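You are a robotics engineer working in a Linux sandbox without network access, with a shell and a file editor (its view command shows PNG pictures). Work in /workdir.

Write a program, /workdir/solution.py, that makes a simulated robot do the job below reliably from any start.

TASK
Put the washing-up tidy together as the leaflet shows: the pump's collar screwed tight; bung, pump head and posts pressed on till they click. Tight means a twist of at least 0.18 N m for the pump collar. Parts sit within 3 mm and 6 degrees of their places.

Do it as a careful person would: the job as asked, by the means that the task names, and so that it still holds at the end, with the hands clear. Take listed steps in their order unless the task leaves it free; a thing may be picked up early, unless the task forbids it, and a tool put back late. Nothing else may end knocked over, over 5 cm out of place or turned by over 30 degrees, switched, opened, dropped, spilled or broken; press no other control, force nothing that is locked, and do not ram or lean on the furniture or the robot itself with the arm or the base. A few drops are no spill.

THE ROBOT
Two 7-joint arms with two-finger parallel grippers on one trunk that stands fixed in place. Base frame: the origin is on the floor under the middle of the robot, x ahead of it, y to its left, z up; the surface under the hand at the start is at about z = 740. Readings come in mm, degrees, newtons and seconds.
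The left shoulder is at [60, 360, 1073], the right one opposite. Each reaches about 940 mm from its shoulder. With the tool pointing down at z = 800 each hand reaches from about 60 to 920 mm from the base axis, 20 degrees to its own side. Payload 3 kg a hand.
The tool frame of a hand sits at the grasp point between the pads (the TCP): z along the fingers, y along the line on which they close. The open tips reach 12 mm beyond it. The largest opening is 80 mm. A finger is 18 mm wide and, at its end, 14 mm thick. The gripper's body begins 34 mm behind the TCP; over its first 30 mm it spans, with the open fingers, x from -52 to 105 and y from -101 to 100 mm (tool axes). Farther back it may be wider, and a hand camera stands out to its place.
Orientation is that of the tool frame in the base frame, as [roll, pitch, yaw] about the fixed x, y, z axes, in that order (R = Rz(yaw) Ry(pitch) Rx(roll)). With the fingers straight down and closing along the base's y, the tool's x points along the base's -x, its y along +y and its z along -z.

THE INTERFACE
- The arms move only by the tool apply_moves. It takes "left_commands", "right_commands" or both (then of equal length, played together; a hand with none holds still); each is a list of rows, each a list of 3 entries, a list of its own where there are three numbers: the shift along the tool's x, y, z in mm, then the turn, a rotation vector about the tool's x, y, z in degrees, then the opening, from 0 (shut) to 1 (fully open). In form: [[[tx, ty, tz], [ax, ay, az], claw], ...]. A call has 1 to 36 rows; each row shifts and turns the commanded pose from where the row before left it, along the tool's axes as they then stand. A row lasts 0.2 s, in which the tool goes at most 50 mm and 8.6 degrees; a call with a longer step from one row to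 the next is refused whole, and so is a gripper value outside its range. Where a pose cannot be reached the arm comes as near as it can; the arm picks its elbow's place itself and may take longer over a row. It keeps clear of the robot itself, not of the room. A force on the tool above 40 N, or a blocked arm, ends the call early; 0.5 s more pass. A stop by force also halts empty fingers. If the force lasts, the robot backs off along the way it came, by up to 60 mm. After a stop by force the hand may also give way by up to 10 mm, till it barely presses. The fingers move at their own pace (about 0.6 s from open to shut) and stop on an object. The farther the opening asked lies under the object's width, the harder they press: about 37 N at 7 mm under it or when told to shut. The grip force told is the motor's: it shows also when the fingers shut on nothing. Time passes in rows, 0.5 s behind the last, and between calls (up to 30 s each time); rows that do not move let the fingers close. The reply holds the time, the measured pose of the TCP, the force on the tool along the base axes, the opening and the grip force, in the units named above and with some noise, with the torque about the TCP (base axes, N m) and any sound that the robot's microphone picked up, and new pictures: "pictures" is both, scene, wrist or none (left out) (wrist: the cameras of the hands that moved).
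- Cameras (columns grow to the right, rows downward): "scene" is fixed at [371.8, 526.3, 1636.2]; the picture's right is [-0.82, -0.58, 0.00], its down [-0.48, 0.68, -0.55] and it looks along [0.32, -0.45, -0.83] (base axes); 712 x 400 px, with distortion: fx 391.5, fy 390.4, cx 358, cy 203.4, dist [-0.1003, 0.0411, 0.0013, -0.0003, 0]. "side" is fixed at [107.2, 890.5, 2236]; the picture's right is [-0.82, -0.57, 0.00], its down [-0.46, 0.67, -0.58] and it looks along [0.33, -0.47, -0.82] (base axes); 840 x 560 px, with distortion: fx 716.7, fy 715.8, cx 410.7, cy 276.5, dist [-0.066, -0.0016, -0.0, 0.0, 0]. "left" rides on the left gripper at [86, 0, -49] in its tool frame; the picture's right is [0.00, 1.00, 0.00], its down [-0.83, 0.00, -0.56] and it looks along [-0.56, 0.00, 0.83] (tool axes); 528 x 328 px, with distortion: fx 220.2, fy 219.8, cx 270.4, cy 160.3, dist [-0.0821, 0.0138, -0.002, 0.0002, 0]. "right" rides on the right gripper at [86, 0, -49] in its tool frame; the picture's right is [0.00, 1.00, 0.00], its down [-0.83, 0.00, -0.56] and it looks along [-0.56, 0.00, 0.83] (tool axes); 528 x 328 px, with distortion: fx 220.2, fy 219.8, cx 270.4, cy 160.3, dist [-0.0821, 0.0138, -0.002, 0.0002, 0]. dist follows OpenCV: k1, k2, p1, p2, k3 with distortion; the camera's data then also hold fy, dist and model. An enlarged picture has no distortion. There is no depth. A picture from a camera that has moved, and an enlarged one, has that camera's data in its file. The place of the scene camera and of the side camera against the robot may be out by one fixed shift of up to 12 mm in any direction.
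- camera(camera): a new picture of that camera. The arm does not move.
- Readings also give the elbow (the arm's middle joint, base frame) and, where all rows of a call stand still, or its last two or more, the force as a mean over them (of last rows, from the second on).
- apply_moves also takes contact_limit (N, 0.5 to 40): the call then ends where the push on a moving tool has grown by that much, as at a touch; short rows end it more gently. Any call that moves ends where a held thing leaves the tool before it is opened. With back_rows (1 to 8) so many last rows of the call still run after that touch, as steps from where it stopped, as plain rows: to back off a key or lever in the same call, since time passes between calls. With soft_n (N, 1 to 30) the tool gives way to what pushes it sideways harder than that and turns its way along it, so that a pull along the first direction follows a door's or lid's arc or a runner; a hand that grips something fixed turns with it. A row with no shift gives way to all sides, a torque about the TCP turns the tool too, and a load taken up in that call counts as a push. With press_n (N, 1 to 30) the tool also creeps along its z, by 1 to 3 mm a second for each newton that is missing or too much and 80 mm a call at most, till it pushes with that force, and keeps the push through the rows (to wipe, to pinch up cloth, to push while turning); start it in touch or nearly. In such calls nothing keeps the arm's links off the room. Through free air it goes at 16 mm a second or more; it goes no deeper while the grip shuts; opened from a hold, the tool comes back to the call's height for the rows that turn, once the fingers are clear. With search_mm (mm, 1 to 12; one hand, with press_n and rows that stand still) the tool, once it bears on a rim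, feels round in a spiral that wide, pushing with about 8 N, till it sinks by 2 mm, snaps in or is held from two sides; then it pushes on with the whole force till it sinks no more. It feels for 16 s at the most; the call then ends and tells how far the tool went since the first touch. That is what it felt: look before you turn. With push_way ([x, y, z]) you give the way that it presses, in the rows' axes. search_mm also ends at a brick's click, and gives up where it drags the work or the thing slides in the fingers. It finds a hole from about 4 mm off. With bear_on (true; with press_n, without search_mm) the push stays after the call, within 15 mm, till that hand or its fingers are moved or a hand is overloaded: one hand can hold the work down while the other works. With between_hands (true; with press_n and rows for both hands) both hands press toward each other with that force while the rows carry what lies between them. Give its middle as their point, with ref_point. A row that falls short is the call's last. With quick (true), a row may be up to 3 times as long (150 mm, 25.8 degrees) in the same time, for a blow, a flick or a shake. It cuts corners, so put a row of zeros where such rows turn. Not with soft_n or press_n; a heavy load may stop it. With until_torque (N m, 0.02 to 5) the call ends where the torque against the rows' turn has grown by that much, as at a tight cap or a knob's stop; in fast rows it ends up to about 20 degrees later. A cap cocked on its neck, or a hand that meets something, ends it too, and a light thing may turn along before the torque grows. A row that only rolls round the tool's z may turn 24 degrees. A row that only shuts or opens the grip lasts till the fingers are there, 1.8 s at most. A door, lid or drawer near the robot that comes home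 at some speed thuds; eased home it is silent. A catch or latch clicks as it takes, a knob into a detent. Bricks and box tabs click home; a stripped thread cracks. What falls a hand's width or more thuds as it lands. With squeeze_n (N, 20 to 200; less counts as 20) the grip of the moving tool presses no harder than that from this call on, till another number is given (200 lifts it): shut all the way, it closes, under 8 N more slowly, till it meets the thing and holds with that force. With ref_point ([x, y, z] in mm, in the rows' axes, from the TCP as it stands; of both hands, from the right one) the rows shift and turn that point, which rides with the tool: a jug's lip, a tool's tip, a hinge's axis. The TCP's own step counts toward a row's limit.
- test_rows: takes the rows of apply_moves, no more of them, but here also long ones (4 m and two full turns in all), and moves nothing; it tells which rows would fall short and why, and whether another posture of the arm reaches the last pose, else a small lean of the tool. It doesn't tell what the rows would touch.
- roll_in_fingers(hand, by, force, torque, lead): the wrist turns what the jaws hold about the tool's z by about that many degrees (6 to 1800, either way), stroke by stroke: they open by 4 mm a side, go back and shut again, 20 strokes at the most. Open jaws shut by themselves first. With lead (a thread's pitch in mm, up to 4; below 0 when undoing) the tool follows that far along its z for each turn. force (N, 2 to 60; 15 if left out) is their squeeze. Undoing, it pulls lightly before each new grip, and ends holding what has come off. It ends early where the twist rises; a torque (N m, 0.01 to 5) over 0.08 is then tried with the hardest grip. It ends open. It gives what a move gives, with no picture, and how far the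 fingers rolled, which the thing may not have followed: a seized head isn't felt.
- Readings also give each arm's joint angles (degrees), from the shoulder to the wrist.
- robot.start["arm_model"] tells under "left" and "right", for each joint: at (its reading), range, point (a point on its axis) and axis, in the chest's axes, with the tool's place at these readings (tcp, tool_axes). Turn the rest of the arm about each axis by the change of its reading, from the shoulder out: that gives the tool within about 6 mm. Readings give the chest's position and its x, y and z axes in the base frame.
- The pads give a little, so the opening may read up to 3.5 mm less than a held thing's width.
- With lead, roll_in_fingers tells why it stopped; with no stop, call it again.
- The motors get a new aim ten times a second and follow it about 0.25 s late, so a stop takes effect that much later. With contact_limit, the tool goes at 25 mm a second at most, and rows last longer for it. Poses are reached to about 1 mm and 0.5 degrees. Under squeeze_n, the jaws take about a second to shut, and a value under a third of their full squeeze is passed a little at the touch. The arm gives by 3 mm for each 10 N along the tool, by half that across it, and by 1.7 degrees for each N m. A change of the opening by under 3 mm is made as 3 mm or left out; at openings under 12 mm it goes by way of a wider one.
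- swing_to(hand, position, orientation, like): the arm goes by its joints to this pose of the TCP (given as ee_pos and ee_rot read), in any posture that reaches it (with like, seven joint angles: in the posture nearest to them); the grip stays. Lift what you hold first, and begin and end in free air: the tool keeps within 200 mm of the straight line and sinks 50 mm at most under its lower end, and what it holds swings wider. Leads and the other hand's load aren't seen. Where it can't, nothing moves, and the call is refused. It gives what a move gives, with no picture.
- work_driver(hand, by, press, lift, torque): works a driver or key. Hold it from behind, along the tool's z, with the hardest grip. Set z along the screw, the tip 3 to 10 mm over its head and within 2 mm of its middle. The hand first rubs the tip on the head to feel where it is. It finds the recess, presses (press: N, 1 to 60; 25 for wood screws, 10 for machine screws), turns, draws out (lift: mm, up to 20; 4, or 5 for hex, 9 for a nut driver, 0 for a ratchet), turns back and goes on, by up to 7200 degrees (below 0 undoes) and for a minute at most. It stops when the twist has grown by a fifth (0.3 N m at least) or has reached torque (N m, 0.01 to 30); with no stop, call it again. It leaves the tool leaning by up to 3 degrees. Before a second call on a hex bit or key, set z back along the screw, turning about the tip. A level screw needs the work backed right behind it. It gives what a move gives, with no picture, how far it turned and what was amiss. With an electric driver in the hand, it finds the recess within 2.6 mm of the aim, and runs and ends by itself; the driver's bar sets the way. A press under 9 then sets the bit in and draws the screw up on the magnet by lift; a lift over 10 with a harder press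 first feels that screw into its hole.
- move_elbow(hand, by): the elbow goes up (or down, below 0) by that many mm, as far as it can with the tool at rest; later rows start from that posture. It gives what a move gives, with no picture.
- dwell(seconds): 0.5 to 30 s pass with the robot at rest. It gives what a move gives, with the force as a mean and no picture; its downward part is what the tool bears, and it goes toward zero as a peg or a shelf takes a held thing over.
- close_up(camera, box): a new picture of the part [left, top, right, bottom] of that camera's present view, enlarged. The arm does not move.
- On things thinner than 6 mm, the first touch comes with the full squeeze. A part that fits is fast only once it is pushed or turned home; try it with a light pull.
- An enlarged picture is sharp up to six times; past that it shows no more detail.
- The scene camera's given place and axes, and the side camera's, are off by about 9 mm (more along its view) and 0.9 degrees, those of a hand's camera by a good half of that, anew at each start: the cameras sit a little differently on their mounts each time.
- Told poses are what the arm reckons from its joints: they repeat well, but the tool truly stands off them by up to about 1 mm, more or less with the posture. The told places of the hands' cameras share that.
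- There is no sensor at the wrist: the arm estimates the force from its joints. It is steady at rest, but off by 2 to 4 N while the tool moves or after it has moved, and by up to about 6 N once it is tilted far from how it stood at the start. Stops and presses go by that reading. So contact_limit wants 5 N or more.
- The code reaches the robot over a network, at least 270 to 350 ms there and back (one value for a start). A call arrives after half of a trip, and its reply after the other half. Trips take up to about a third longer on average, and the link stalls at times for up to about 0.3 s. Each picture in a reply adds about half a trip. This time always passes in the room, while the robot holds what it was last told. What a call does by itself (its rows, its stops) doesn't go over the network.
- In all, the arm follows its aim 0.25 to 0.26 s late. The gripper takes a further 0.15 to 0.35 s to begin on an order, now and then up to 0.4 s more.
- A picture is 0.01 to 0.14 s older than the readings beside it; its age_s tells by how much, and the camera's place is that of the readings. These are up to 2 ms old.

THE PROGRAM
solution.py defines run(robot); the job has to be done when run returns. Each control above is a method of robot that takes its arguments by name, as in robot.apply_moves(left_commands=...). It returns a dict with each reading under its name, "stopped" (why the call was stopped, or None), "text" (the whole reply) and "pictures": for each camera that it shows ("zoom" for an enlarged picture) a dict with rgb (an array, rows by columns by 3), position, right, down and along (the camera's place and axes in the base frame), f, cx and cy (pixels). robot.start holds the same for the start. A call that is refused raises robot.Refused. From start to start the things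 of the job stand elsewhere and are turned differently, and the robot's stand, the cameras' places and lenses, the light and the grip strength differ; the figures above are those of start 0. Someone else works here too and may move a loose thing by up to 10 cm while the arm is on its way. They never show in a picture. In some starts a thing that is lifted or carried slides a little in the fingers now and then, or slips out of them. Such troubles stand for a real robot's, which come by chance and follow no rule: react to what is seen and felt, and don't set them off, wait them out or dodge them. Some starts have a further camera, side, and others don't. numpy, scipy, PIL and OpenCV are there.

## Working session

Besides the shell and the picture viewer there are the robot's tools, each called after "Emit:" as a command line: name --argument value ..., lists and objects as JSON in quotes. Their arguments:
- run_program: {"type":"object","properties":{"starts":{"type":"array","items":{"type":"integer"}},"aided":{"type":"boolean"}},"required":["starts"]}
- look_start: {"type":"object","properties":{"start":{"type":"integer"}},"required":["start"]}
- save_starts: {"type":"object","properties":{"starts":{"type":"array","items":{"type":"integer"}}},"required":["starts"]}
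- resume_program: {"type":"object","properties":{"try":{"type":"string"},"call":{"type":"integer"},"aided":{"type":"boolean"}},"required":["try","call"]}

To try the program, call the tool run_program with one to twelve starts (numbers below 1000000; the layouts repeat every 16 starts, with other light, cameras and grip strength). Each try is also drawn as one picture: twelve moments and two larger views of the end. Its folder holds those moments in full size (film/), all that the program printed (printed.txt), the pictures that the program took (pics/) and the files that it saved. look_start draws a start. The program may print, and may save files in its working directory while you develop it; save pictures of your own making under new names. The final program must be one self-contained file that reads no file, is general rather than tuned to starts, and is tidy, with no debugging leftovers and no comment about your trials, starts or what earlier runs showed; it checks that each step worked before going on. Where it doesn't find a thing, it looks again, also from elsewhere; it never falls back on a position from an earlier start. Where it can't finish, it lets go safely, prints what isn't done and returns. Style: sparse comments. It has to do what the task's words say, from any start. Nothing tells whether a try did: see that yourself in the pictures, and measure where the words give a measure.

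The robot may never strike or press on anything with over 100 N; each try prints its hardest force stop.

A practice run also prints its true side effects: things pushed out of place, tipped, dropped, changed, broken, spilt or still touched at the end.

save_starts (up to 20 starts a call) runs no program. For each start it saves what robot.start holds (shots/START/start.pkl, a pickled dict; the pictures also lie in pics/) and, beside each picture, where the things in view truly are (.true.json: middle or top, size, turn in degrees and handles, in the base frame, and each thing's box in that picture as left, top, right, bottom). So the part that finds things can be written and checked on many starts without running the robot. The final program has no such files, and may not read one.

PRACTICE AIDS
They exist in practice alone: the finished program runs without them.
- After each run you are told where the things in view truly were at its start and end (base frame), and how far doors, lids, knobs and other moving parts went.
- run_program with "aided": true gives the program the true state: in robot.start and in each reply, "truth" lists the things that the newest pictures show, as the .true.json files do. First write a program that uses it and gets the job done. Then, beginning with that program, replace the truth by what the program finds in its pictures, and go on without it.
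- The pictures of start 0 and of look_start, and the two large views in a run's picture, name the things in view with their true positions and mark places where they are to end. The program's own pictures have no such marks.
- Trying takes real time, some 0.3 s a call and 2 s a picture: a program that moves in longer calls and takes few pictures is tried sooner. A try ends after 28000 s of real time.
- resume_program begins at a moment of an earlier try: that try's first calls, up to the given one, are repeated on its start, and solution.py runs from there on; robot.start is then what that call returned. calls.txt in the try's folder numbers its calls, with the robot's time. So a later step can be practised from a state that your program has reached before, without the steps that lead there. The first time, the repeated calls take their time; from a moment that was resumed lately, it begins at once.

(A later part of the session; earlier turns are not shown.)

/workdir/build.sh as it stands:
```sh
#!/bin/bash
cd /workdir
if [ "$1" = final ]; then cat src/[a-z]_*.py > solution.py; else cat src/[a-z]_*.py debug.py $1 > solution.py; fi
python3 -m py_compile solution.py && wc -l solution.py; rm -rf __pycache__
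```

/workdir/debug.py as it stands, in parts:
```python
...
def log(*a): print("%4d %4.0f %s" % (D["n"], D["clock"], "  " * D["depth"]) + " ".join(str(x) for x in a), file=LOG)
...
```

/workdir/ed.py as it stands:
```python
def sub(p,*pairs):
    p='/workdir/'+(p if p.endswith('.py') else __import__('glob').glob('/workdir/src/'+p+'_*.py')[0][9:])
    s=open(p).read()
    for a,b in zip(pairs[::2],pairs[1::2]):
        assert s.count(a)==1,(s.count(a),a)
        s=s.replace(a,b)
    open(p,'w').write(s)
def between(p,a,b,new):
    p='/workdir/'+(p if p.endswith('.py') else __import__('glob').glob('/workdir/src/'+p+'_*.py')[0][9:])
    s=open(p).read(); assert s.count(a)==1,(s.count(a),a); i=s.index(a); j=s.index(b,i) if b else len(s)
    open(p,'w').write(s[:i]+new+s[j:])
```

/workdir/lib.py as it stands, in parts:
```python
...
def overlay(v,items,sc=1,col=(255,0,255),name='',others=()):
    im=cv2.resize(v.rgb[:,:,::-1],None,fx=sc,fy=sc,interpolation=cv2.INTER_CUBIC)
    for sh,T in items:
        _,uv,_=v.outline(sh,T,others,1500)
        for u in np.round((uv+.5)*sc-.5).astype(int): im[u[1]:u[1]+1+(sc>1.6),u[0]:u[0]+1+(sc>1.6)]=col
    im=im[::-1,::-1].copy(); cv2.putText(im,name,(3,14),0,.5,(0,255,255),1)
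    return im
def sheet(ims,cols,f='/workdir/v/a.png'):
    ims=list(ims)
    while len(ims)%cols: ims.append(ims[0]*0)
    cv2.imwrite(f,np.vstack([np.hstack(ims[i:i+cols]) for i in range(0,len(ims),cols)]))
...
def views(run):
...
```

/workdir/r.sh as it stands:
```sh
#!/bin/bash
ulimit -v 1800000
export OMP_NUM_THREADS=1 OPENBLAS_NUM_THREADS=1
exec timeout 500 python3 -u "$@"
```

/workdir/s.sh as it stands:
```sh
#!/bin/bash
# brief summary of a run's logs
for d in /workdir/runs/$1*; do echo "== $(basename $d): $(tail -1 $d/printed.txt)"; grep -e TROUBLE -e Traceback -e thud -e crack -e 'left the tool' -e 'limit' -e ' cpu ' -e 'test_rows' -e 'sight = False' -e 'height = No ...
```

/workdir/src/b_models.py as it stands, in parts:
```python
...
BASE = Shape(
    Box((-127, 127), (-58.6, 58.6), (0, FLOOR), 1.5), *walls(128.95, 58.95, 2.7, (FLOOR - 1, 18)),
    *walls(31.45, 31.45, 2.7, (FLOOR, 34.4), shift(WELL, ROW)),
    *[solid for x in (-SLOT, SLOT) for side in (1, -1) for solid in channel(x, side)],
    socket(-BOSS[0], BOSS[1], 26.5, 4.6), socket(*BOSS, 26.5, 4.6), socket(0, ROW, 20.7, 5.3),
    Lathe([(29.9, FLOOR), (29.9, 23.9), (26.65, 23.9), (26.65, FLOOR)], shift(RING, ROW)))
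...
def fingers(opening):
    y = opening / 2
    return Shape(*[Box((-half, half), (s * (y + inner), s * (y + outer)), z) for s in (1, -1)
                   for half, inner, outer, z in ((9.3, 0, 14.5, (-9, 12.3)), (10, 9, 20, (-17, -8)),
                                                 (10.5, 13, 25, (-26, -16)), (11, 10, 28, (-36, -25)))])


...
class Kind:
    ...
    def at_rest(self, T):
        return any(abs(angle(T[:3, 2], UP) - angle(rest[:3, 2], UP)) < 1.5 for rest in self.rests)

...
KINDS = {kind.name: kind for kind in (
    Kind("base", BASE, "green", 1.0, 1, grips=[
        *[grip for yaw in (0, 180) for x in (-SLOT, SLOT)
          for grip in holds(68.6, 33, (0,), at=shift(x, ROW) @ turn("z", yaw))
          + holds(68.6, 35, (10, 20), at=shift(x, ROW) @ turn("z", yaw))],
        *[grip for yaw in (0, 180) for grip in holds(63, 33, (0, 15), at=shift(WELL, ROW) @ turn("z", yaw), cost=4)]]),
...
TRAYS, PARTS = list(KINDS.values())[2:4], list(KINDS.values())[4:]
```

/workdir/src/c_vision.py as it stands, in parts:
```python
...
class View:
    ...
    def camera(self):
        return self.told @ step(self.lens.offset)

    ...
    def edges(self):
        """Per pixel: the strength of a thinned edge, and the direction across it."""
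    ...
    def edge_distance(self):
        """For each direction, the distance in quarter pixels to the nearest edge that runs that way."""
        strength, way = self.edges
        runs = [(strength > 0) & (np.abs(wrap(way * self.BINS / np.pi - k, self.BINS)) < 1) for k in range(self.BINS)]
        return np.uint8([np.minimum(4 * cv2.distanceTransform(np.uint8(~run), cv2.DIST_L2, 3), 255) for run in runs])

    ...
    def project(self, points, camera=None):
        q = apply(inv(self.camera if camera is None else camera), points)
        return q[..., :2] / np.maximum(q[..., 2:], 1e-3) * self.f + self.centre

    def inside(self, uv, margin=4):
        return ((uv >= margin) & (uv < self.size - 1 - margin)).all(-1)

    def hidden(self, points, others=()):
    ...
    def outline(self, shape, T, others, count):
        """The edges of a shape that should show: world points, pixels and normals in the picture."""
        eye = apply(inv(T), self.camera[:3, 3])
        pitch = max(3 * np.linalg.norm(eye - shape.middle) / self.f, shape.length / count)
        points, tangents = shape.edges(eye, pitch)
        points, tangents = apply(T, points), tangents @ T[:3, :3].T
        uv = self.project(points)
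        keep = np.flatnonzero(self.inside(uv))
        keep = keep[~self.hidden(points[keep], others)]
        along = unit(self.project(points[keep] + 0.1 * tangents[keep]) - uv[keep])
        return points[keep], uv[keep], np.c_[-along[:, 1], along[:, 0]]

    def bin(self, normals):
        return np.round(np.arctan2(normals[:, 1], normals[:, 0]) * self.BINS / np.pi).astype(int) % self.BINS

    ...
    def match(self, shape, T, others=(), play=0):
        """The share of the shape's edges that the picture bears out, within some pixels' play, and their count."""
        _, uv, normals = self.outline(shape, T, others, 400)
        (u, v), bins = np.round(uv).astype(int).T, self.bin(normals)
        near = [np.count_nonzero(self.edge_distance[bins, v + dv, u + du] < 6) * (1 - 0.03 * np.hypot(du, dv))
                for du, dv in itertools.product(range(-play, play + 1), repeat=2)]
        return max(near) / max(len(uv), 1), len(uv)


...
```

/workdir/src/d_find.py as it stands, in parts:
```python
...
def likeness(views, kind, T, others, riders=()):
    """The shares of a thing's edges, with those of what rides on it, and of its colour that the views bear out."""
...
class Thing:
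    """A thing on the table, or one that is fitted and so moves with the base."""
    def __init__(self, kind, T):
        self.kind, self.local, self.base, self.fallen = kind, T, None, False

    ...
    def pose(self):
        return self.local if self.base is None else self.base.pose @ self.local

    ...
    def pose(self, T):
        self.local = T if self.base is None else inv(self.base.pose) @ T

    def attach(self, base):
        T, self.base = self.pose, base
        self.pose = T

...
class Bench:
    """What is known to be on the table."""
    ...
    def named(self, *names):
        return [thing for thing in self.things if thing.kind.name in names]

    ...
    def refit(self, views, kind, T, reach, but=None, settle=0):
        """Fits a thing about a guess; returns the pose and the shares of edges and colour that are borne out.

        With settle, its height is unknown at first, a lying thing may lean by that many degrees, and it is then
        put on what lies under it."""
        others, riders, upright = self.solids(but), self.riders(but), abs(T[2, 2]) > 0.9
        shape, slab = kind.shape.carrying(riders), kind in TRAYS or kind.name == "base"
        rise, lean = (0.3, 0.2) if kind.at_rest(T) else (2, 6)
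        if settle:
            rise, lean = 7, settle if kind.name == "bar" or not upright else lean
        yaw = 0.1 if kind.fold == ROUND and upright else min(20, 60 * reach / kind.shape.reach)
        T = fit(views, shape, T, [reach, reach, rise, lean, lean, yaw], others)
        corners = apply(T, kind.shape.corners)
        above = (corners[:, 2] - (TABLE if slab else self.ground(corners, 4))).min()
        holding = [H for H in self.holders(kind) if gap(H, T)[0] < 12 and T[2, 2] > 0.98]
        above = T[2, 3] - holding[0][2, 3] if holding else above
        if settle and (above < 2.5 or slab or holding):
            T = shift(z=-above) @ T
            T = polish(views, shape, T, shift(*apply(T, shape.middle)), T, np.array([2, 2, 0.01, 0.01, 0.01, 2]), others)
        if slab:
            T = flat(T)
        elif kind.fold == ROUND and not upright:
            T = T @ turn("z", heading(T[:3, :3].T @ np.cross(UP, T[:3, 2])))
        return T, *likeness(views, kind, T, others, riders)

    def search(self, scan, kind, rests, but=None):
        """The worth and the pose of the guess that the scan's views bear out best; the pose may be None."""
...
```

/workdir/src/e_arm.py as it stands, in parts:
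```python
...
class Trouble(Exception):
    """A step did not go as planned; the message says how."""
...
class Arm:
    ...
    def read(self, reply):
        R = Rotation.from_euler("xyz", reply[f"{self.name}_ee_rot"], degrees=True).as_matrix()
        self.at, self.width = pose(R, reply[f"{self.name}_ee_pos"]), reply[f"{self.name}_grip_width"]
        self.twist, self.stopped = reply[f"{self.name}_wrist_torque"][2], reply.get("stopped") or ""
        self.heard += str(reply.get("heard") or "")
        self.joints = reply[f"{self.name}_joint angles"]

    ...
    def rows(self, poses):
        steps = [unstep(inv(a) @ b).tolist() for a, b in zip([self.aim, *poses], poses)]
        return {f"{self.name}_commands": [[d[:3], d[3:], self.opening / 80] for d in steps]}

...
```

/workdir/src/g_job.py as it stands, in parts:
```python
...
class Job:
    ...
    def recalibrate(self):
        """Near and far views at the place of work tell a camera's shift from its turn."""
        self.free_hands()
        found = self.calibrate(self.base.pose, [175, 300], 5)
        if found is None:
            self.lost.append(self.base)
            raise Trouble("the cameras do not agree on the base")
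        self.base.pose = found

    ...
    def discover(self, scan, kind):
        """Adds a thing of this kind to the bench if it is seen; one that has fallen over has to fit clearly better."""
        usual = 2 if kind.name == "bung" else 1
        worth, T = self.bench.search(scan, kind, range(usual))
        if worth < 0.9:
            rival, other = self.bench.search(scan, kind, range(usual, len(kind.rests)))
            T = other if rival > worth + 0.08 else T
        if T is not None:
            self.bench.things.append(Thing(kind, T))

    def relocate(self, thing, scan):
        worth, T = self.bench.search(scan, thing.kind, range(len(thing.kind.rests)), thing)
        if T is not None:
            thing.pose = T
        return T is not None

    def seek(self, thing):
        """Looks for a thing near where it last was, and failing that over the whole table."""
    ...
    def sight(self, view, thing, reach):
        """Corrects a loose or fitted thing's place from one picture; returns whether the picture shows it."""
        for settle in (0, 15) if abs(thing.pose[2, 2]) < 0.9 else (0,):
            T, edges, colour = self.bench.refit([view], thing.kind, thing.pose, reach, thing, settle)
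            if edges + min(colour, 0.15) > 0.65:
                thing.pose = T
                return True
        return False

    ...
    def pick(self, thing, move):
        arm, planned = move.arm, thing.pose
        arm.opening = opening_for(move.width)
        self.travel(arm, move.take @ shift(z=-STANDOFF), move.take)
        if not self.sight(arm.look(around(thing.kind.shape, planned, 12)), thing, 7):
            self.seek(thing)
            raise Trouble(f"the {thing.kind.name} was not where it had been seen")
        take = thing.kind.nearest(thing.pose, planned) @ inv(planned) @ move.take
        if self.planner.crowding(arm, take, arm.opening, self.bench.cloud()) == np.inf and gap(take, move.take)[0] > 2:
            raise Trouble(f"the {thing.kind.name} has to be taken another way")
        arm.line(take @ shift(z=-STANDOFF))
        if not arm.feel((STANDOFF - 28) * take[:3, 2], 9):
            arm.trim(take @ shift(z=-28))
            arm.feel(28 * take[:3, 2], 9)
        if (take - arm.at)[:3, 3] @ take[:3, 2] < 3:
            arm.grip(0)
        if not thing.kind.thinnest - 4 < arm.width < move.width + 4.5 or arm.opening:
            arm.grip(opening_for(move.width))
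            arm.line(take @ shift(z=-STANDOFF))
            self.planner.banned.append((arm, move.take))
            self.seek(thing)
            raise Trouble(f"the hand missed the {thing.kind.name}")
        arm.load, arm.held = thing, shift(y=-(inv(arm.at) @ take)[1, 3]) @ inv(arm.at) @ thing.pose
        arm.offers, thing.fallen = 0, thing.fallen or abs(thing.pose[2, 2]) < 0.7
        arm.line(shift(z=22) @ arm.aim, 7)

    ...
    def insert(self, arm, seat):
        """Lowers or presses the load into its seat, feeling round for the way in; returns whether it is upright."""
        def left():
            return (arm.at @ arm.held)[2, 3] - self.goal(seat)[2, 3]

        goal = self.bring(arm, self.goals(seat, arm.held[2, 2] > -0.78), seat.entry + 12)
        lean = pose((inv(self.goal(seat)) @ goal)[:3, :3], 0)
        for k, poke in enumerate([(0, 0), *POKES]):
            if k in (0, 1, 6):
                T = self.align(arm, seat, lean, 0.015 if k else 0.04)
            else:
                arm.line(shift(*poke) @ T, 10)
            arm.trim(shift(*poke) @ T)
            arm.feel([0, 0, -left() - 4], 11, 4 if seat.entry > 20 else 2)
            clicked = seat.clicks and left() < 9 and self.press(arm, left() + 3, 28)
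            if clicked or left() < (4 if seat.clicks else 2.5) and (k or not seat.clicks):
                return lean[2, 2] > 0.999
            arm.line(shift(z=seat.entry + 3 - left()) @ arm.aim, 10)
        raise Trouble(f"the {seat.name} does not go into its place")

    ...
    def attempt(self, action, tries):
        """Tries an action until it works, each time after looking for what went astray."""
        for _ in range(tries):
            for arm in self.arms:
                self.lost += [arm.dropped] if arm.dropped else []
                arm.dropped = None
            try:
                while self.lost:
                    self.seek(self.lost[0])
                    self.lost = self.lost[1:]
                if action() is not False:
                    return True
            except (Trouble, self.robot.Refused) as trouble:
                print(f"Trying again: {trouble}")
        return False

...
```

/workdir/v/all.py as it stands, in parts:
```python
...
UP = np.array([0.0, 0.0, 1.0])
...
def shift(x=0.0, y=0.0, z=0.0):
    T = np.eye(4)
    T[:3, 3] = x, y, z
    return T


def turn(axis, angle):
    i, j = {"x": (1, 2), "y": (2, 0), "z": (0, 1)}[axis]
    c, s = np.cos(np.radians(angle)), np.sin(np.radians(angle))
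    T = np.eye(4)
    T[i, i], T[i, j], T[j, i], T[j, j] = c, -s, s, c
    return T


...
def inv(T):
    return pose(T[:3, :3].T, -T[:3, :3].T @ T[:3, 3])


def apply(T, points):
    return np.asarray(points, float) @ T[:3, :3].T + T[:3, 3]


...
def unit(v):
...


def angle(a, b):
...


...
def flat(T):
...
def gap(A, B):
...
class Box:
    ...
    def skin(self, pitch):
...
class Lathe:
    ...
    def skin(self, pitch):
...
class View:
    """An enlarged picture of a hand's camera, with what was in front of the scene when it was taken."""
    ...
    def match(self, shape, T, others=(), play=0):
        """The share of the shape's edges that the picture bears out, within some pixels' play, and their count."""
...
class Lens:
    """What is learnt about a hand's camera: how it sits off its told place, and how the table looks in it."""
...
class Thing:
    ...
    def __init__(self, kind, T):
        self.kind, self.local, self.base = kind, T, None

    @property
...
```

```bash
cd /workdir; sed -n '/^class Shape/,$p' src/a_geom.py
```

```text
class Shape:
    def __init__(self, *solids):
        self.solids = solids
        self.backs = [inv(s.frame) for s in solids]
        self.hulls = [apply(s.frame, h) for s in solids for h in s.hulls()]
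        self.corners = np.vstack(self.hulls)
        self.middle = (self.corners.min(0) + self.corners.max(0)) / 2
        self.reach = np.linalg.norm(self.corners - self.middle, axis=1).max()
        self.length = sum(s.length for s in solids)
        self.skins = {}

    def carrying(self, riders):
        """One shape made of this one and of others at poses in its frame."""
        solids = list(self.solids)
        for shape, T in riders:
            for solid in shape.solids:
                solids.append(copy.copy(solid))
                solids[-1].frame = T @ solid.frame
        return Shape(*solids) if riders else self

    def skin(self, pitch):
        if pitch not in self.skins:
            p = np.vstack([apply(s.frame, s.skin(pitch)) for s in self.solids])
            self.skins[pitch] = p[np.unique(np.round(p / (0.5 * pitch)), axis=0, return_index=True)[1]]
        return self.skins[pitch]

    def distance(self, points):
        return np.min([s.distance(apply(b, points)) for s, b in zip(self.solids, self.backs)], axis=0)

    def hides(self, eye, points, slack=0.4):
        length = np.linalg.norm(points - eye, axis=1)
        rays = (points - eye) / length[:, None]
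        hidden = np.zeros(len(points), bool)
        for solid, back in zip(self.solids, self.backs):
            e, r = apply(back, eye), rays @ back[:3, :3].T
            near = np.flatnonzero(~hidden & (e @ e - (r @ e) ** 2 < solid.half @ solid.half))
            if len(near):
                hidden[near] = solid.hit(e, r[near]) < length[near] - slack
        return hidden

    def edges(self, eye, pitch):
        """Points and tangents of the creases and outlines that are seen from the eye."""
        points, tangents = [], []
        for solid, back in zip(self.solids, self.backs):
            p, t = solid.edges(apply(back, eye), pitch)
            points.append(apply(solid.frame, p))
            tangents.append(t @ solid.frame[:3, :3].T)
        points, tangents = np.vstack(points), np.vstack(tangents)
        seen = ~self.hides(eye, points)
        return points[seen], tangents[seen]
```

```bash
cd /workdir; ls runs | tr '\n' ' '; cat > bench_mk.py <<'EOF'
import re,glob,pickle,os
out=[]
for d in sorted(glob.glob('runs/0*')):
    if int(d[5:8])<17 or not os.path.exists(d+'/views.pkl') or not os.path.exists(d+'/log.txt'): continue
    L=open(d+'/log.txt').read().split('\n'); want={}
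    for a,b in zip(L,L[1:]):
        m=re.search(r'inspect = v(\d+) (\w+)',a); k=re.search(r'refit (base|flask|tube)',b)
        if m and k and k[1]!=m[2]: want[int(m[1])]=k[1]
    f=open(d+'/views.pkl','rb'); n=0; c=0
    while True:
        try: v=pickle.load(f)
        except EOFError: break
        n+=1
        if n in want and v['truth']:
            c+=1
            if v['load']=='bung' and c>3: continue
            v['host']=want[n]; v['name']=d[5:]+':%d'%n; out.append(v)
pickle.dump(out,open('align.pkl','wb')); print(len(out))
EOF
./r.sh bench_mk.py; cat > bench.py <<'EOF'
from pl import *
S=pickle.load(open('align.pkl','rb')); rng=np.random.default_rng(0); rows=[]
for d in S:
    if d['host']!='base': continue
    t=[t for t in d['truth'] if t['name']=='tidy base']
    if not t or t[0]['tilt']>0: continue
    L=Lens(); L.offset=d['offset']; L.wood=d['wood']; d['pic']['rgb']=cv2.imdecode(d['jpg'],1); v=View(d['pic'],L,[(fingers(round(d['width'])),d['at'])])
    b=Bench(); b.things=[Thing(KINDS[k],T) for k,T in d['things']]; base=b.named('base')[0]
    G=shift(*t[0]['centre'][:2],740)@turn('z',t[0]['yaw'])
    if gap(G,base.pose)[0]>6: continue
    for th in b.things:
        if th is not base and th.kind in PARTS and not (th.kind.name==d['load'] and np.linalg.norm(th.middle-d['at'][:3,3])<130 and th is min(b.named(d['load']),key=lambda x:np.linalg.norm(x.pose[:3,3]-(d['at']@d['held'])[:3,3]))):
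            p=apply(inv(base.pose),th.middle)
            if abs(p[0])<125 and abs(p[1])<58 and th.pose[2,2]>.98: th.attach(base)
    load=min(b.named(d['load']),key=lambda x:np.linalg.norm(x.pose[:3,3]-(d['at']@d['held'])[:3,3]) if x.base is None else 1e9); load.pose=d['at']@d['held']
    p=apply(inv(G),load.pose[:3,3]); t0=time.time()
    T,e,c=b.refit([v],base.kind,shift(*rng.uniform(-2,2,2))@base.pose,7,base); dt=time.time()-t0
    a=rng.uniform(0,6.28); _,e2,c2=b.refit([v],base.kind,shift(20*np.cos(a),20*np.sin(a))@G@turn('z',rng.uniform(-8,8)),7,base)
    err=np.linalg.norm((apply(T,p)-apply(G,p))[:2]); rows.append((d['name'],d['load'],angle(d['at'][:3,2],-UP),e,e2,err,dt))
R=np.array([r[2:] for r in rows]); print(len(R),'share pct',np.percentile(R[:,1],[0,5,25,50]),'wrong',np.percentile(R[:,2],[50,90,97,100]),'err',np.percentile(R[:,3],[50,90,97,100]),'time',R[:,4].mean())
for r in sorted(rows,key=lambda r:r[3])[:9]+[None]+sorted(rows,key=lambda r:-r[5])[:5]: print(r and (r[0],r[1],*np.round(r[2:6],2).tolist()))
EOF
./r.sh bench.py
```

```text
002_start0 003_start0 004_start8 005_start0 006_start0 006_start8 007_start24 008_start24 009_start24 010_start32 010_start33 010_start34 010_start35 010_start36 010_start37 010_start38 010_start39 011_start24 012_start24 013_start24 014_start24 015_start16 015_start17 015_start18 015_start19 015_start20 015_start24 016_start16 016_start17 016_start18 016_start19 017_start17 018_start16 019_start16 020_start16 021_start16 022_start16 022_start20 022_start21 022_start22 022_start23 022_start25 023_start21 024_start16 025_start26 025_start27 033_start28 033_start29 116
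66 share pct [0.42 0.51 0.67 0.7 ] wrong [0.2  0.31 0.36 0.38] err [1.01 1.75 2.58 5.35] time 0.18301038308577103
('033_start28:56', 'bung', 37.7, 0.42, 0.25, 2.44)
('033_start28:50', 'bung', 38.2, 0.49, 0.22, 5.27)
('025_start26:175', 'post', 44.61, 0.5, 0.06, 1.28)
('033_start28:53', 'bung', 38.29, 0.51, 0.22, 5.35)
('025_start26:174', 'post', 44.7, 0.51, 0.0, 1.37)
('022_start20:73', 'divider', 19.9, 0.62, 0.17, 0.85)
('022_start20:87', 'post', 0.5, 0.63, 0.16, 2.08)
('022_start20:84', 'post', 0.58, 0.64, 0.27, 1.79)
('033_start29:50', 'bung', 38.11, 0.64, 0.28, 0.34)
None
('033_start28:53', 'bung', 38.29, 0.51, 0.22, 5.35)
('033_start28:50', 'bung', 38.2, 0.49, 0.22, 5.27)
('033_start28:56', 'bung', 37.7, 0.42, 0.25, 2.44)
('022_start20:87', 'post', 0.5, 0.63, 0.16, 2.08)
('022_start21:108', 'bar', 1.0, 0.69, 0.17, 2.07)
```

```bash
cd /workdir; cp src/c_vision.py /tmp/c_vision.bak; cat > t.py <<'EOF'
from ed import *
between('c','        pitch = max(3 * np.linalg.norm(eye - shape.middle)','    def bin(self','''        near = shape.skin(max(2, shape.reach // 8))
        near = near[self.inside(self.project(apply(T, near)))]
        share = max(0.15, len(near) / len(shape.skin(max(2, shape.reach // 8))))
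        points, tangents = shape.edges(eye, max(3 * np.linalg.norm(eye - shape.middle) / self.f,
                                                share * shape.length / count))
        points, tangents = apply(T, points), tangents @ T[:3, :3].T
        uv = self.project(points)
        keep = np.flatnonzero(self.inside(uv))
        keep = keep[~self.hidden(points[keep], others)]
        along = unit(self.project(points[keep] + 0.1 * tangents[keep]) - uv[keep])
        return points[keep], uv[keep], np.c_[-along[:, 1], along[:, 0]]

''')
EOF
./r.sh t.py; ./r.sh bench.py; cat > t.py <<'EOF'
from ed import *
sub('c','''        _, uv, normals = self.outline(shape, T, others, 400)
        (u, v), bins = np.round(uv).astype(int).T, self.bin(normals)
        near = [np.count_nonzero(self.edge_distance[bins, v + dv, u + du] < 6) *''','''        points, uv, normals = self.outline(shape, T, others, 400)
        (u, v), bins = np.round(uv).astype(int).T, self.bin(normals)
        slack = 4 * np.maximum(1.5, 0.35 * self.f / np.linalg.norm(points - self.camera[:3, 3], axis=1))
        near = [np.count_nonzero(self.edge_distance[bins, v + dv, u + du] < slack) *''')
EOF
./r.sh t.py; ./r.sh bench.py
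```

```text
66 share pct [0.42 0.56 0.66 0.71] wrong [0.2  0.31 0.34 0.37] err [1.04 1.75 2.13 5.29] time 0.1945608023441199
('033_start28:50', 'bung', 38.2, 0.42, 0.2, 1.88)
('033_start28:56', 'bung', 37.7, 0.43, 0.24, 2.52)
('033_start28:53', 'bung', 38.29, 0.52, 0.23, 5.29)
('025_start26:174', 'post', 44.7, 0.55, 0.0, 1.43)
('025_start26:175', 'post', 44.61, 0.59, 0.09, 1.62)
('022_start20:87', 'post', 0.5, 0.62, 0.16, 2.06)
('022_start21:106', 'bar', 0.86, 0.63, 0.31, 1.5)
('022_start20:84', 'post', 0.58, 0.64, 0.27, 1.79)
('022_start20:73', 'divider', 19.9, 0.64, 0.15, 0.87)
None
('033_start28:53', 'bung', 38.29, 0.52, 0.23, 5.29)
('033_start28:56', 'bung', 37.7, 0.43, 0.24, 2.52)
('022_start21:108', 'bar', 1.0, 0.68, 0.18, 2.1)
('022_start20:87', 'post', 0.5, 0.62, 0.16, 2.06)
('033_start28:50', 'bung', 38.2, 0.42, 0.2, 1.88)
66 share pct [0.42 0.56 0.66 0.71] wrong [0.2  0.31 0.34 0.37] err [1.04 1.75 2.13 5.29] time 0.19295821767864804
('033_start28:50', 'bung', 38.2, 0.42, 0.2, 1.88)
('033_start28:56', 'bung', 37.7, 0.44, 0.24, 2.52)
('033_start28:53', 'bung', 38.29, 0.53, 0.23, 5.29)
('025_start26:174', 'post', 44.7, 0.55, 0.0, 1.43)
('025_start26:175', 'post', 44.61, 0.59, 0.09, 1.62)
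('022_start20:87', 'post', 0.5, 0.62, 0.16, 2.06)
('022_start21:106', 'bar', 0.86, 0.63, 0.31, 1.5)
('022_start20:84', 'post', 0.58, 0.64, 0.27, 1.79)
('022_start20:73', 'divider', 19.9, 0.64, 0.15, 0.87)
None
('033_start28:53', 'bung', 38.29, 0.53, 0.23, 5.29)
('033_start28:56', 'bung', 37.7, 0.44, 0.24, 2.52)
('022_start21:108', 'bar', 1.0, 0.68, 0.18, 2.1)
('022_start20:87', 'post', 0.5, 0.62, 0.16, 2.06)
('033_start28:50', 'bung', 38.2, 0.42, 0.2, 1.88)
```

```bash
cd /workdir; cat > t.py <<'EOF'
from pl import *
S=pickle.load(open('align.pkl','rb')); ims=[]
for d in S:
    if d['name'] not in('033_start28:50',): continue
    L=Lens(); L.offset=d['offset']; L.wood=d['wood']; d['pic']['rgb']=cv2.imdecode(d['jpg'],1); v=View(d['pic'],L,[(fingers(round(d['width'])),d['at'])])
    T=[T for k,T in d['things'] if k=='base'][0]; print(v.f, v.match(BASE,T))
    e=np.uint8(np.clip(v.edges[0]*60,0,255)); rgb=v.rgb
    v.rgb=np.uint8(255*(rgb/255.)**.5); ims.append(overlay(v,[(BASE,T)],1.5))
    v.rgb=np.dstack([e]*3); ims.append(overlay(v,[(BASE,T)],1.5))
sheet(ims,2)
EOF
./r.sh t.py
```

```text
321.6 (np.float64(0.36619718309859156), 213)
```

View /workdir/v/a.png

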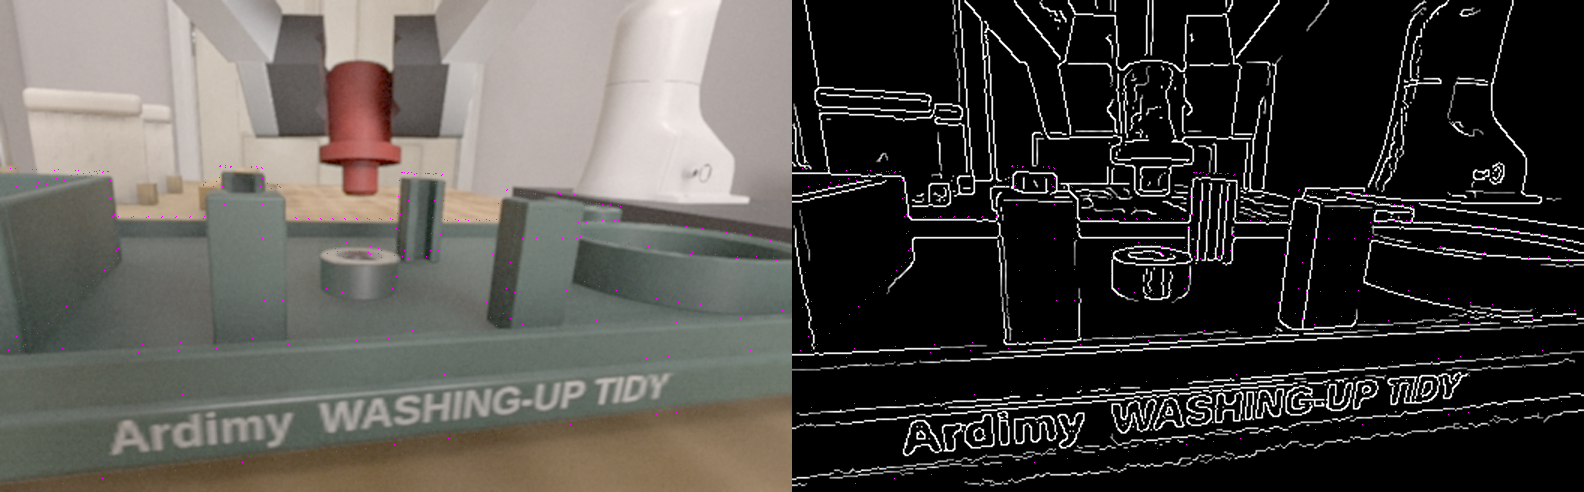

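```bash
cd /workdir; cp /tmp/c_vision.bak src/c_vision.py; cat > t.py <<'EOF'
from ed import *
sub('d','rise, lean = (0.3, 0.2) if kind.at_rest(T) else (2, 6)','rise, lean = (1.5 if len(views) == 1 else 0.3, 0.2) if kind.at_rest(T) else (2, 6)',
'''        if slab:
            T = flat(T)
        elif''','''        shares = likeness(views, kind, T, others, riders)
        if slab:
            T = flat(T)
        elif''','return T, *likeness(views, kind, T, others, riders)','return T, *shares')
EOF
./r.sh t.py; ./r.sh bench.py; sed -i 's/(1.5 if len(views) == 1/(2.5 if len(views) == 1/' src/d_find.py; ./r.sh bench.py; grep -n -A4 '^def flat' src/*.py
```

```text
66 share pct [0.47 0.62 0.67 0.71] wrong [0.2  0.33 0.38 0.43] err [0.92 1.65 1.75 2.  ] time 0.17617387482614227
('025_start26:175', 'post', 44.61, 0.47, 0.03, 1.47)
('025_start26:174', 'post', 44.7, 0.51, 0.05, 1.13)
('022_start20:73', 'divider', 19.9, 0.61, 0.22, 0.84)
('022_start20:87', 'post', 0.5, 0.62, 0.17, 2.0)
('022_start20:84', 'post', 0.58, 0.63, 0.27, 1.78)
('033_start28:50', 'bung', 38.2, 0.63, 0.2, 0.68)
('022_start23:50', 'bung', 38.11, 0.65, 0.34, 0.97)
('022_start21:95', 'post', 0.22, 0.65, 0.21, 0.47)
('025_start26:150', 'divider', 57.9, 0.65, 0.15, 0.8)
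None
('022_start20:87', 'post', 0.5, 0.62, 0.17, 2.0)
('022_start20:84', 'post', 0.58, 0.63, 0.27, 1.78)
('022_start21:110', 'bar', 1.17, 0.66, 0.22, 1.75)
('022_start21:105', 'bar', 0.5, 0.68, 0.13, 1.72)
('022_start21:113', 'bar', 1.39, 0.67, 0.3, 1.7)
66 share pct [0.47 0.64 0.67 0.71] wrong [0.21 0.32 0.38 0.39] err [0.94 1.7  1.97 2.11] time 0.1743600693616
('025_start26:175', 'post', 44.61, 0.47, 0.05, 1.51)
('025_start26:174', 'post', 44.7, 0.51, 0.05, 1.1)
('022_start20:87', 'post', 0.5, 0.62, 0.17, 2.11)
('022_start20:73', 'divider', 19.9, 0.64, 0.18, 0.84)
('022_start20:84', 'post', 0.58, 0.64, 0.27, 1.77)
('022_start21:107', 'bar', 0.54, 0.64, 0.17, 1.35)
('022_start21:113', 'bar', 1.39, 0.65, 0.29, 1.64)
('033_start28:50', 'bung', 38.2, 0.65, 0.2, 0.31)
('022_start21:95', 'post', 0.22, 0.65, 0.21, 0.54)
None
('022_start20:87', 'post', 0.5, 0.62, 0.17, 2.11)
('022_start21:108', 'bar', 1.0, 0.69, 0.16, 2.01)
('022_start21:105', 'bar', 0.5, 0.68, 0.14, 1.97)
('022_start21:50', 'flask', 25.1, 0.78, 0.11, 1.79)
('022_start20:84', 'post', 0.58, 0.64, 0.27, 1.77)
src/a_geom.py:89:def flat(T):
src/a_geom.py-90-    return shift(*T[:2, 3], TABLE) @ turn("z", heading(T[:, 0]))
src/a_geom.py-91-
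src/a_geom.py-92-
src/a_geom.py-93-def gap(A, B):
```

```bash
cd /workdir; cat > t.py <<'EOF'
from ed import *
sub('d','(2.5 if len(views) == 1 else 0.3, 0.2)','(2 if slab and len(views) == 1 else 0.3, 0.2)',
'self.kind, self.local, self.base, self.fallen = kind, T, None, False','self.kind, self.local, self.base = kind, T, None\n        self.fallen = self.confirmed = False')
sub('g','''        if T is not None:
            thing.pose = T
        return T is not None
''','''        thing.confirmed = T is not None and np.linalg.norm(apply(T, thing.kind.shape.middle) - thing.middle) < 3
        if T is not None:
            thing.pose = T
        return T is not None
''',
'''        """Corrects a loose or fitted thing's place from one picture; returns whether the picture shows it."""''',
'''        """Corrects a thing's place from one picture; returns whether it is there, as that or the last search shows."""''',
'''                thing.pose = T
                return True
        return False
''','''                thing.pose, thing.confirmed = T, False
                return True
        return (thing.base or thing).confirmed
''',
'arm.offers, thing.fallen = 0, thing.fallen or abs(thing.pose[2, 2]) < 0.7','arm.offers, thing.confirmed = 0, False\n        thing.fallen |= abs(thing.pose[2, 2]) < 0.7',
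'''        raise Trouble(f"the {seat.name} does not go into its place")''','''        self.lost.append(self.base)
        raise Trouble(f"the {seat.name} does not go into its place")''',
'''            except (Trouble, self.robot.Refused) as trouble:
                print''','''            except (Trouble, self.robot.Refused, ValueError) as trouble:
                print''')
EOF
./r.sh t.py; ./build.sh; ./s.sh 033_start29
```

```text
2147 solution.py
== 033_start29: The tidy is assembled.
 482 942 cpu 75
swings 0 pokes 11 picks 13
```

Emit:
run_program --starts '[28,48,53,54,30,31]' --aided true

```text
start 28: the program ran to its end; ended at 975 s after 527 calls; force stops 0; side effects: none; picture: runs/034_start28/film.png
truly, at the start (base frame, mm): tidy base middle [679.0, 161.0, 758.0], turned 97.0 degrees; square soap flask middle [527.0, 308.0, 788.0], turned -23.0 degrees; pump tube middle [780.0, 448.0, 809.0], turned -93.0 degrees; sponge divider middle [665.0, -122.0, 777.0], turned -95.0 degrees; sponge divider middle [658.0, -202.0, 777.0], turned -95.0 degrees; brush holder middle [818.0, 61.0, 779.0], turned 2.0 degrees; bamboo bar middle [580.0, -156.0, 758.0], turned -95.0 degrees; pump collar middle [695.0, 557.0, 754.0], turned 14.0 degrees; pump head middle [651.0, 452.0, 759.0], turned -91.0 degrees; drain bung middle [717.0, 480.0, 754.0], turned -60.0 degrees; rail post middle [769.0, -201.0, 827.0], turned -95.0 degrees; rail post middle [764.0, -255.0, 827.0], turned -95.0 degrees; rail insert middle [676.0, -163.0, 749.0], turned -95.0 degrees; tidy leaflet middle [968.0, 0.0, 873.0], turned -91.0 degrees; pump insert middle [708.0, 502.0, 785.0], turned -93.0 degrees
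truly, at the end (base frame, mm): tidy base middle [551.0, 99.0, 758.0], turned -180.0 degrees; square soap flask middle [638.0, 112.0, 801.0], turned 0.0 degrees; pump tube middle [638.0, 112.0, 827.0], turned 117.0 degrees; sponge divider middle [576.0, 111.0, 785.0], turned 1.0 degrees; sponge divider middle [525.0, 111.0, 785.0], turned 0.0 degrees; brush holder middle [463.0, 111.0, 792.0], turned -110.0 degrees; bamboo bar middle [552.0, 57.0, 908.0], turned 0.0 degrees; pump collar middle [638.0, 112.0, 847.0], turned -19.0 degrees; pump head middle [638.0, 125.0, 887.0], turned -179.0 degrees; drain bung middle [550.0, 111.0, 767.0], turned 30.0 degrees; rail post middle [656.0, 58.0, 836.0], turned -180.0 degrees; rail post middle [446.0, 57.0, 836.0], turned -102.0 degrees; pump insert middle [708.0, 502.0, 785.0], turned -93.0 degrees
The tidy is assembled.

start 48: the program ran to its end; ended at 1052 s after 539 calls; force stops 0; side effects: none; picture: runs/034_start48/film.png
truly, at the start (base frame, mm): tidy base middle [735.0, 61.0, 758.0], turned -176.0 degrees; square soap flask middle [853.0, 253.0, 788.0], turned -67.0 degrees; pump tube middle [827.0, 386.0, 809.0], turned -100.0 degrees; sponge divider middle [730.0, -200.0, 777.0], turned -98.0 degrees; sponge divider middle [718.0, -279.0, 777.0], turned -98.0 degrees; brush holder middle [821.0, -193.0, 784.0], turned -98.0 degrees; bamboo bar middle [725.0, -43.0, 746.0], turned 2.0 degrees; pump collar middle [731.0, 508.0, 754.0], turned 165.0 degrees; pump head middle [708.0, 452.0, 759.0], turned -100.0 degrees; drain bung middle [772.0, 405.0, 754.0], turned -176.0 degrees; rail post middle [828.0, -285.0, 827.0], turned -98.0 degrees; rail post middle [820.0, -340.0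, 827.0], turned -98.0 degrees; pump insert middle [761.0, 448.0, 785.0], turned -100.0 degrees; rail insert middle [739.0, -242.0, 749.0], turned -98.0 degrees
truly, at the end (base frame, mm): tidy base middle [488.0, -79.0, 758.0], turned -90.0 degrees; square soap flask middle [476.0, 9.0, 801.0], turned 0.0 degrees; pump tube middle [476.0, 9.0, 827.0], turned 117.0 degrees; sponge divider middle [477.0, -55.0, 785.0], turned -90.0 degrees; sponge divider middle [477.0, -104.0, 785.0], turned 90.0 degrees; brush holder middle [477.0, -167.0, 792.0], turned -32.0 degrees; bamboo bar middle [531.0, -79.0, 908.0], turned 90.0 degrees; pump collar middle [476.0, 9.0, 847.0], turned 43.0 degrees; pump head middle [463.0, 9.0, 887.0], turned -89.0 degrees; drain bung middle [476.0, -79.0, 767.0], turned -30.0 degrees; rail post middle [530.0, -184.0, 836.0], turned -15.0 degrees; rail post middle [531.0, 26.0, 836.0], turned -107.0 degrees
Trying again: the right arm cannot get to [ 664. -271.  865.]
Trying again: the bar slipped out of the fingers
Trying again: the bar slipped out of the fingers
The tidy is assembled.

start 53: the program ran to its end; ended at 921 s after 469 calls; force stops 0; side effects: none; picture: runs/034_start53/film.png
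truly, at the start (base frame, mm): tidy base middle [734.0, 73.0, 758.0], turned -82.0 degrees; square soap flask middle [871.0, 498.0, 788.0], turned -168.0 degrees; pump tube middle [790.0, 345.0, 809.0], turned -92.0 degrees; sponge divider middle [686.0, -249.0, 777.0], turned -87.0 degrees; sponge divider middle [690.0, -329.0, 777.0], turned -87.0 degrees; brush holder middle [507.0, -14.0, 779.0], turned 86.0 degrees; bamboo bar middle [606.0, -293.0, 758.0], turned -87.0 degrees; pump collar middle [731.0, 461.0, 754.0], turned 179.0 degrees; pump head middle [705.0, 376.0, 759.0], turned 82.0 degrees; drain bung middle [684.0, 331.0, 759.0], turned -92.0 degrees; rail post middle [799.0, -314.0, 827.0], turned -87.0 degrees; rail post middle [802.0, -369.0, 827.0], turned -87.0 degrees; rail insert middle [703.0, -289.0, 749.0], turned -87.0 degrees; pump insert middle [716.0, 398.0, 785.0], turned -92.0 degrees
truly, at the end (base frame, mm): tidy base middle [550.0, 162.0, 758.0], turned 150.0 degrees; square soap flask middle [632.0, 128.0, 801.0], turned 59.0 degrees; pump tube middle [632.0, 128.0, 827.0], turned 139.0 degrees; sponge divider middle [578.0, 160.0, 785.0], turned -30.0 degrees; sponge divider middle [535.0, 184.0, 785.0], turned -30.0 degrees; brush holder middle [479.0, 215.0, 792.0], turned 168.0 degrees; bamboo bar middle [529.0, 125.0, 908.0], turned -30.0 degrees; pump collar middle [632.0, 128.0, 847.0], turned 174.0 degrees; pump head middle [638.0, 139.0, 887.0], turned 150.0 degrees; drain bung middle [556.0, 172.0, 767.0], turned 171.0 degrees; rail post middle [438.0, 178.0, 836.0], turned 0.0 degrees; rail post middle [620.0, 73.0, 836.0], turned -75.0 degrees; pump insert middle [716.0, 398.0, 785.0], turned -92.0 degrees
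The tidy is assembled.

start 54: the program ran to its end; ended at 975 s after 488 calls; force stops 0; side effects: none; picture: runs/034_start54/film.png
truly, at the start (base frame, mm): tidy base middle [658.0, 206.0, 758.0], turned 52.0 degrees; square soap flask middle [918.0, 289.0, 788.0], turned -100.0 degrees; pump tube middle [799.0, 471.0, 809.0], turned -80.0 degrees; sponge divider middle [654.0, -160.0, 777.0], turned -81.0 degrees; sponge divider middle [667.0, -239.0, 777.0], turned -81.0 degrees; brush holder middle [703.0, -98.0, 784.0], turned -167.0 degrees; bamboo bar middle [579.0, -212.0, 758.0], turned -81.0 degrees; pump collar middle [715.0, 550.0, 754.0], turned -157.0 degrees; pump head middle [665.0, 492.0, 759.0], turned -80.0 degrees; drain bung middle [727.0, 459.0, 754.0], turned -12.0 degrees; rail post middle [774.0, -211.0, 827.0], turned -81.0 degrees; rail post middle [783.0, -265.0, 827.0], turned -81.0 degrees; rail insert middle [675.0, -197.0, 749.0], turned -81.0 degrees; tidy leaflet middle [971.0, -23.0, 873.0], turned -89.0 degrees
truly, at the end (base frame, mm): tidy base middle [550.0, 98.0, 758.0], turned 165.0 degrees; square soap flask middle [638.0, 88.0, 801.0], turned 164.0 degrees; pump tube middle [638.0, 88.0, 827.0], turned -178.0 degrees; sponge divider middle [577.0, 104.0, 785.0], turned 165.0 degrees; sponge divider middle [529.0, 117.0, 785.0], turned -15.0 degrees; brush holder middle [469.0, 132.0, 792.0], turned -85.0 degrees; bamboo bar middle [539.0, 57.0, 908.0], turned -15.0 degrees; pump collar middle [638.0, 88.0, 847.0], turned 94.0 degrees; pump head middle [641.0, 100.0, 887.0], turned 166.0 degrees; drain bung middle [553.0, 110.0, 767.0], turned 74.0 degrees; rail post middle [641.0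, 31.0, 836.0], turned -58.0 degrees; rail post middle [438.0, 84.0, 836.0], turned 60.0 degrees; pump insert middle [716.0, 507.0, 785.0], turned -80.0 degrees
The tidy is assembled.

start 30: the program ran to its end; ended at 1131 s after 565 calls; force stops 0; side effects: none; picture: runs/034_start30/film.png
truly, at the start (base frame, mm): tidy base middle [623.0, -3.0, 758.0], turned 0.0 degrees; square soap flask middle [526.0, 179.0, 788.0], turned 1.0 degrees; pump tube middle [734.0, 321.0, 809.0], turned -79.0 degrees; sponge divider middle [609.0, -301.0, 777.0], turned -78.0 degrees; sponge divider middle [625.0, -379.0, 777.0], turned -78.0 degrees; brush holder middle [671.0, -228.0, 784.0], turned -96.0 degrees; bamboo bar middle [536.0, -356.0, 758.0], turned -78.0 degrees; pump collar middle [611.0, 409.0, 754.0], turned -79.0 degrees; pump head middle [673.0, 411.0, 759.0], turned -88.0 degrees; drain bung middle [647.0, 338.0, 753.0], turned -17.0 degrees; rail post middle [731.0, -347.0, 827.0], turned -78.0 degrees; rail post middle [742.0, -401.0, 827.0], turned -78.0 degrees; rail insert middle [631.0, -337.0, 749.0], turned -78.0 degrees; pump insert middle [651.0, 356.0, 785.0], turned -79.0 degrees; tidy leaflet middle [915.0, -175.0, 873.0], turned -90.0 degrees
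truly, at the end (base frame, mm): tidy base middle [530.0, -19.0, 758.0], turned 0.0 degrees; square soap flask middle [441.0, -31.0, 801.0], turned -89.0 degrees; pump tube middle [441.0, -31.0, 827.0], turned 138.0 degrees; sponge divider middle [505.0, -30.0, 785.0], turned 0.0 degrees; sponge divider middle [554.0, -30.0, 785.0], turned -180.0 degrees; brush holder middle [618.0, -29.0, 792.0], turned -88.0 degrees; bamboo bar middle [529.0, 24.0, 908.0], turned -180.0 degrees; pump collar middle [441.0, -31.0, 847.0], turned -127.0 degrees; pump head middle [442.0, -44.0, 887.0], turned 2.0 degrees; drain bung middle [530.0, -31.0, 767.0], turned -30.0 degrees; rail post middle [634.0, 24.0, 836.0], turned -1.0 degrees; rail post middle [424.0, 23.0, 836.0], turned -84.0 degrees; rail insert middle [631.0, -336.0, 749.0], turned -78.0 degrees; pump insert middle [652.0, 356.0, 785.0], turned -79.0 degrees
Trying again: the bung was not where it had been seen
Trying again: the bung was not where it had been seen
Trying again: the head was not where it had been seen
Trying again: the head was not where it had been seen
Trying again: the tube is not where it was
The tidy is assembled.

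start 31: the program ran to its end; ended at 1071 s after 556 calls; force stops 0; side effects: none; picture: runs/034_start31/film.png
truly, at the start (base frame, mm): tidy base middle [596.0, 146.0, 758.0], turned -71.0 degrees; square soap flask middle [742.0, 485.0, 793.0], turned -102.0 degrees; pump tube middle [727.0, 386.0, 809.0], turned -102.0 degrees; sponge divider middle [609.0, -203.0, 777.0], turned -100.0 degrees; sponge divider middle [595.0, -282.0, 777.0], turned -100.0 degrees; brush holder middle [677.0, -54.0, 779.0], turned -86.0 degrees; bamboo bar middle [521.0, -229.0, 758.0], turned -100.0 degrees; pump collar middle [677.0, 499.0, 754.0], turned -153.0 degrees; pump head middle [611.0, 455.0, 759.0], turned -102.0 degrees; drain bung middle [627.0, 412.0, 754.0], turned -170.0 degrees; rail post middle [706.0, -291.0, 827.0], turned -100.0 degrees; rail post middle [696.0, -345.0, 827.0], turned -100.0 degrees; rail insert middle [617.0, -245.0, 749.0], turned -100.0 degrees; tidy leaflet middle [915.0, -75.0, 873.0], turned -90.0 degrees; pump insert middle [663.0, 450.0, 785.0], turned -102.0 degrees
truly, at the end (base frame, mm): tidy base middle [490.0, 120.0, 758.0], turned -90.0 degrees; square soap flask middle [478.0, 209.0, 801.0], turned -91.0 degrees; pump tube middle [478.0, 209.0, 827.0], turned 117.0 degrees; sponge divider middle [479.0, 146.0, 785.0], turned -90.0 degrees; sponge divider middle [478.0, 95.0, 785.0], turned -90.0 degrees; brush holder middle [478.0, 33.0, 792.0], turned 41.0 degrees; bamboo bar middle [532.0, 121.0, 908.0], turned -90.0 degrees; pump collar middle [478.0, 209.0, 847.0], turned -146.0 degrees; pump head middle [465.0, 211.0, 887.0], turned -100.0 degrees; drain bung middle [478.0,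 120.0, 767.0], turned -177.0 degrees; rail post middle [532.0, 225.0, 836.0], turned -76.0 degrees; rail post middle [532.0, 15.0, 836.0], turned -106.0 degrees; pump insert middle [663.0, 450.0, 785.0], turned -102.0 degrees
Trying again: the bung slipped out of the fingers
Trying again: the divider cannot be put down as it is held
Trying again: the divider cannot be put down as it is held
Trying again: the divider cannot be put down as it is held
Trying again: the right arm fell short of its aim
Trying again: the right arm fell short of its aim
Trying again: the right arm fell short of its aim
The tidy is assembled.
```

```bash
cd /workdir; ls runs/034_start31 | grep -v '^v[0-9]' ; grep -e 'head' runs/034_start31/log.txt | grep -v -e search -e 'bring' | awk '{$1=$1};1' | cut -c1-170; grep -n -e TROUBLE -e test_rows -e swing -e thud runs/034_start31/log.txt | awk '{$1=$1};1' | cut -c1-260
```

```text
calls.txt
film
film.png
log.txt
pics
printed.txt
solution.py
views.pkl
head<622.9 452.2 745.0 t0.0 y-101.5>
310 626 fetch head
310 626 pick head<622.9 452.2 745.0 t0.0 y-101.5> Move(0.1 left w26 <622.9 452.2 768.0 t0.0 y168.5> -> <477.5 208.9 873.0 t0.0 y-89.9>)
313 632 refit head 0.83/0.67 moved [-0.4 0.4 -0. -0. -0. -0. ]
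313 632 sight = True head<623.3 452.5 745.0 t0.0 y-101.5> truth-est [ 0.4 -0. 0. ] tilt 0 dyaw -0.5
322 647 insert left head
325 652 inspect = v67 head<477.7 209.6 899.3 t0.2 y-90.0> held [-0. 0. -0. 0. -0. -0.] m 0.43 truth-est [0.2 2.4 0.7] tilt 1 dyaw -10.0
337 671 height = -0.12 head<477.7 208.9 872.9 t0.0 y-89.4> m 0.60 truth-est [0.3 2.2 0.1] tilt 0 dyaw -9.6
69: 134 222 TROUBLE the bung slipped out of the fingers
263: 378 751 TROUBLE the divider cannot be put down as it is held
267: 378 751 TROUBLE the divider cannot be put down as it is held
271: 378 751 TROUBLE the divider cannot be put down as it is held
276: 378 751 TROUBLE the divider cannot be put down as it is held
294: 404 807 TROUBLE the right arm fell short of its aim
298: 406 810 TROUBLE the right arm fell short of its aim
302: 409 815 TROUBLE the right arm fell short of its aim
307: 409 815 TROUBLE the divider cannot be put down as it is held
```

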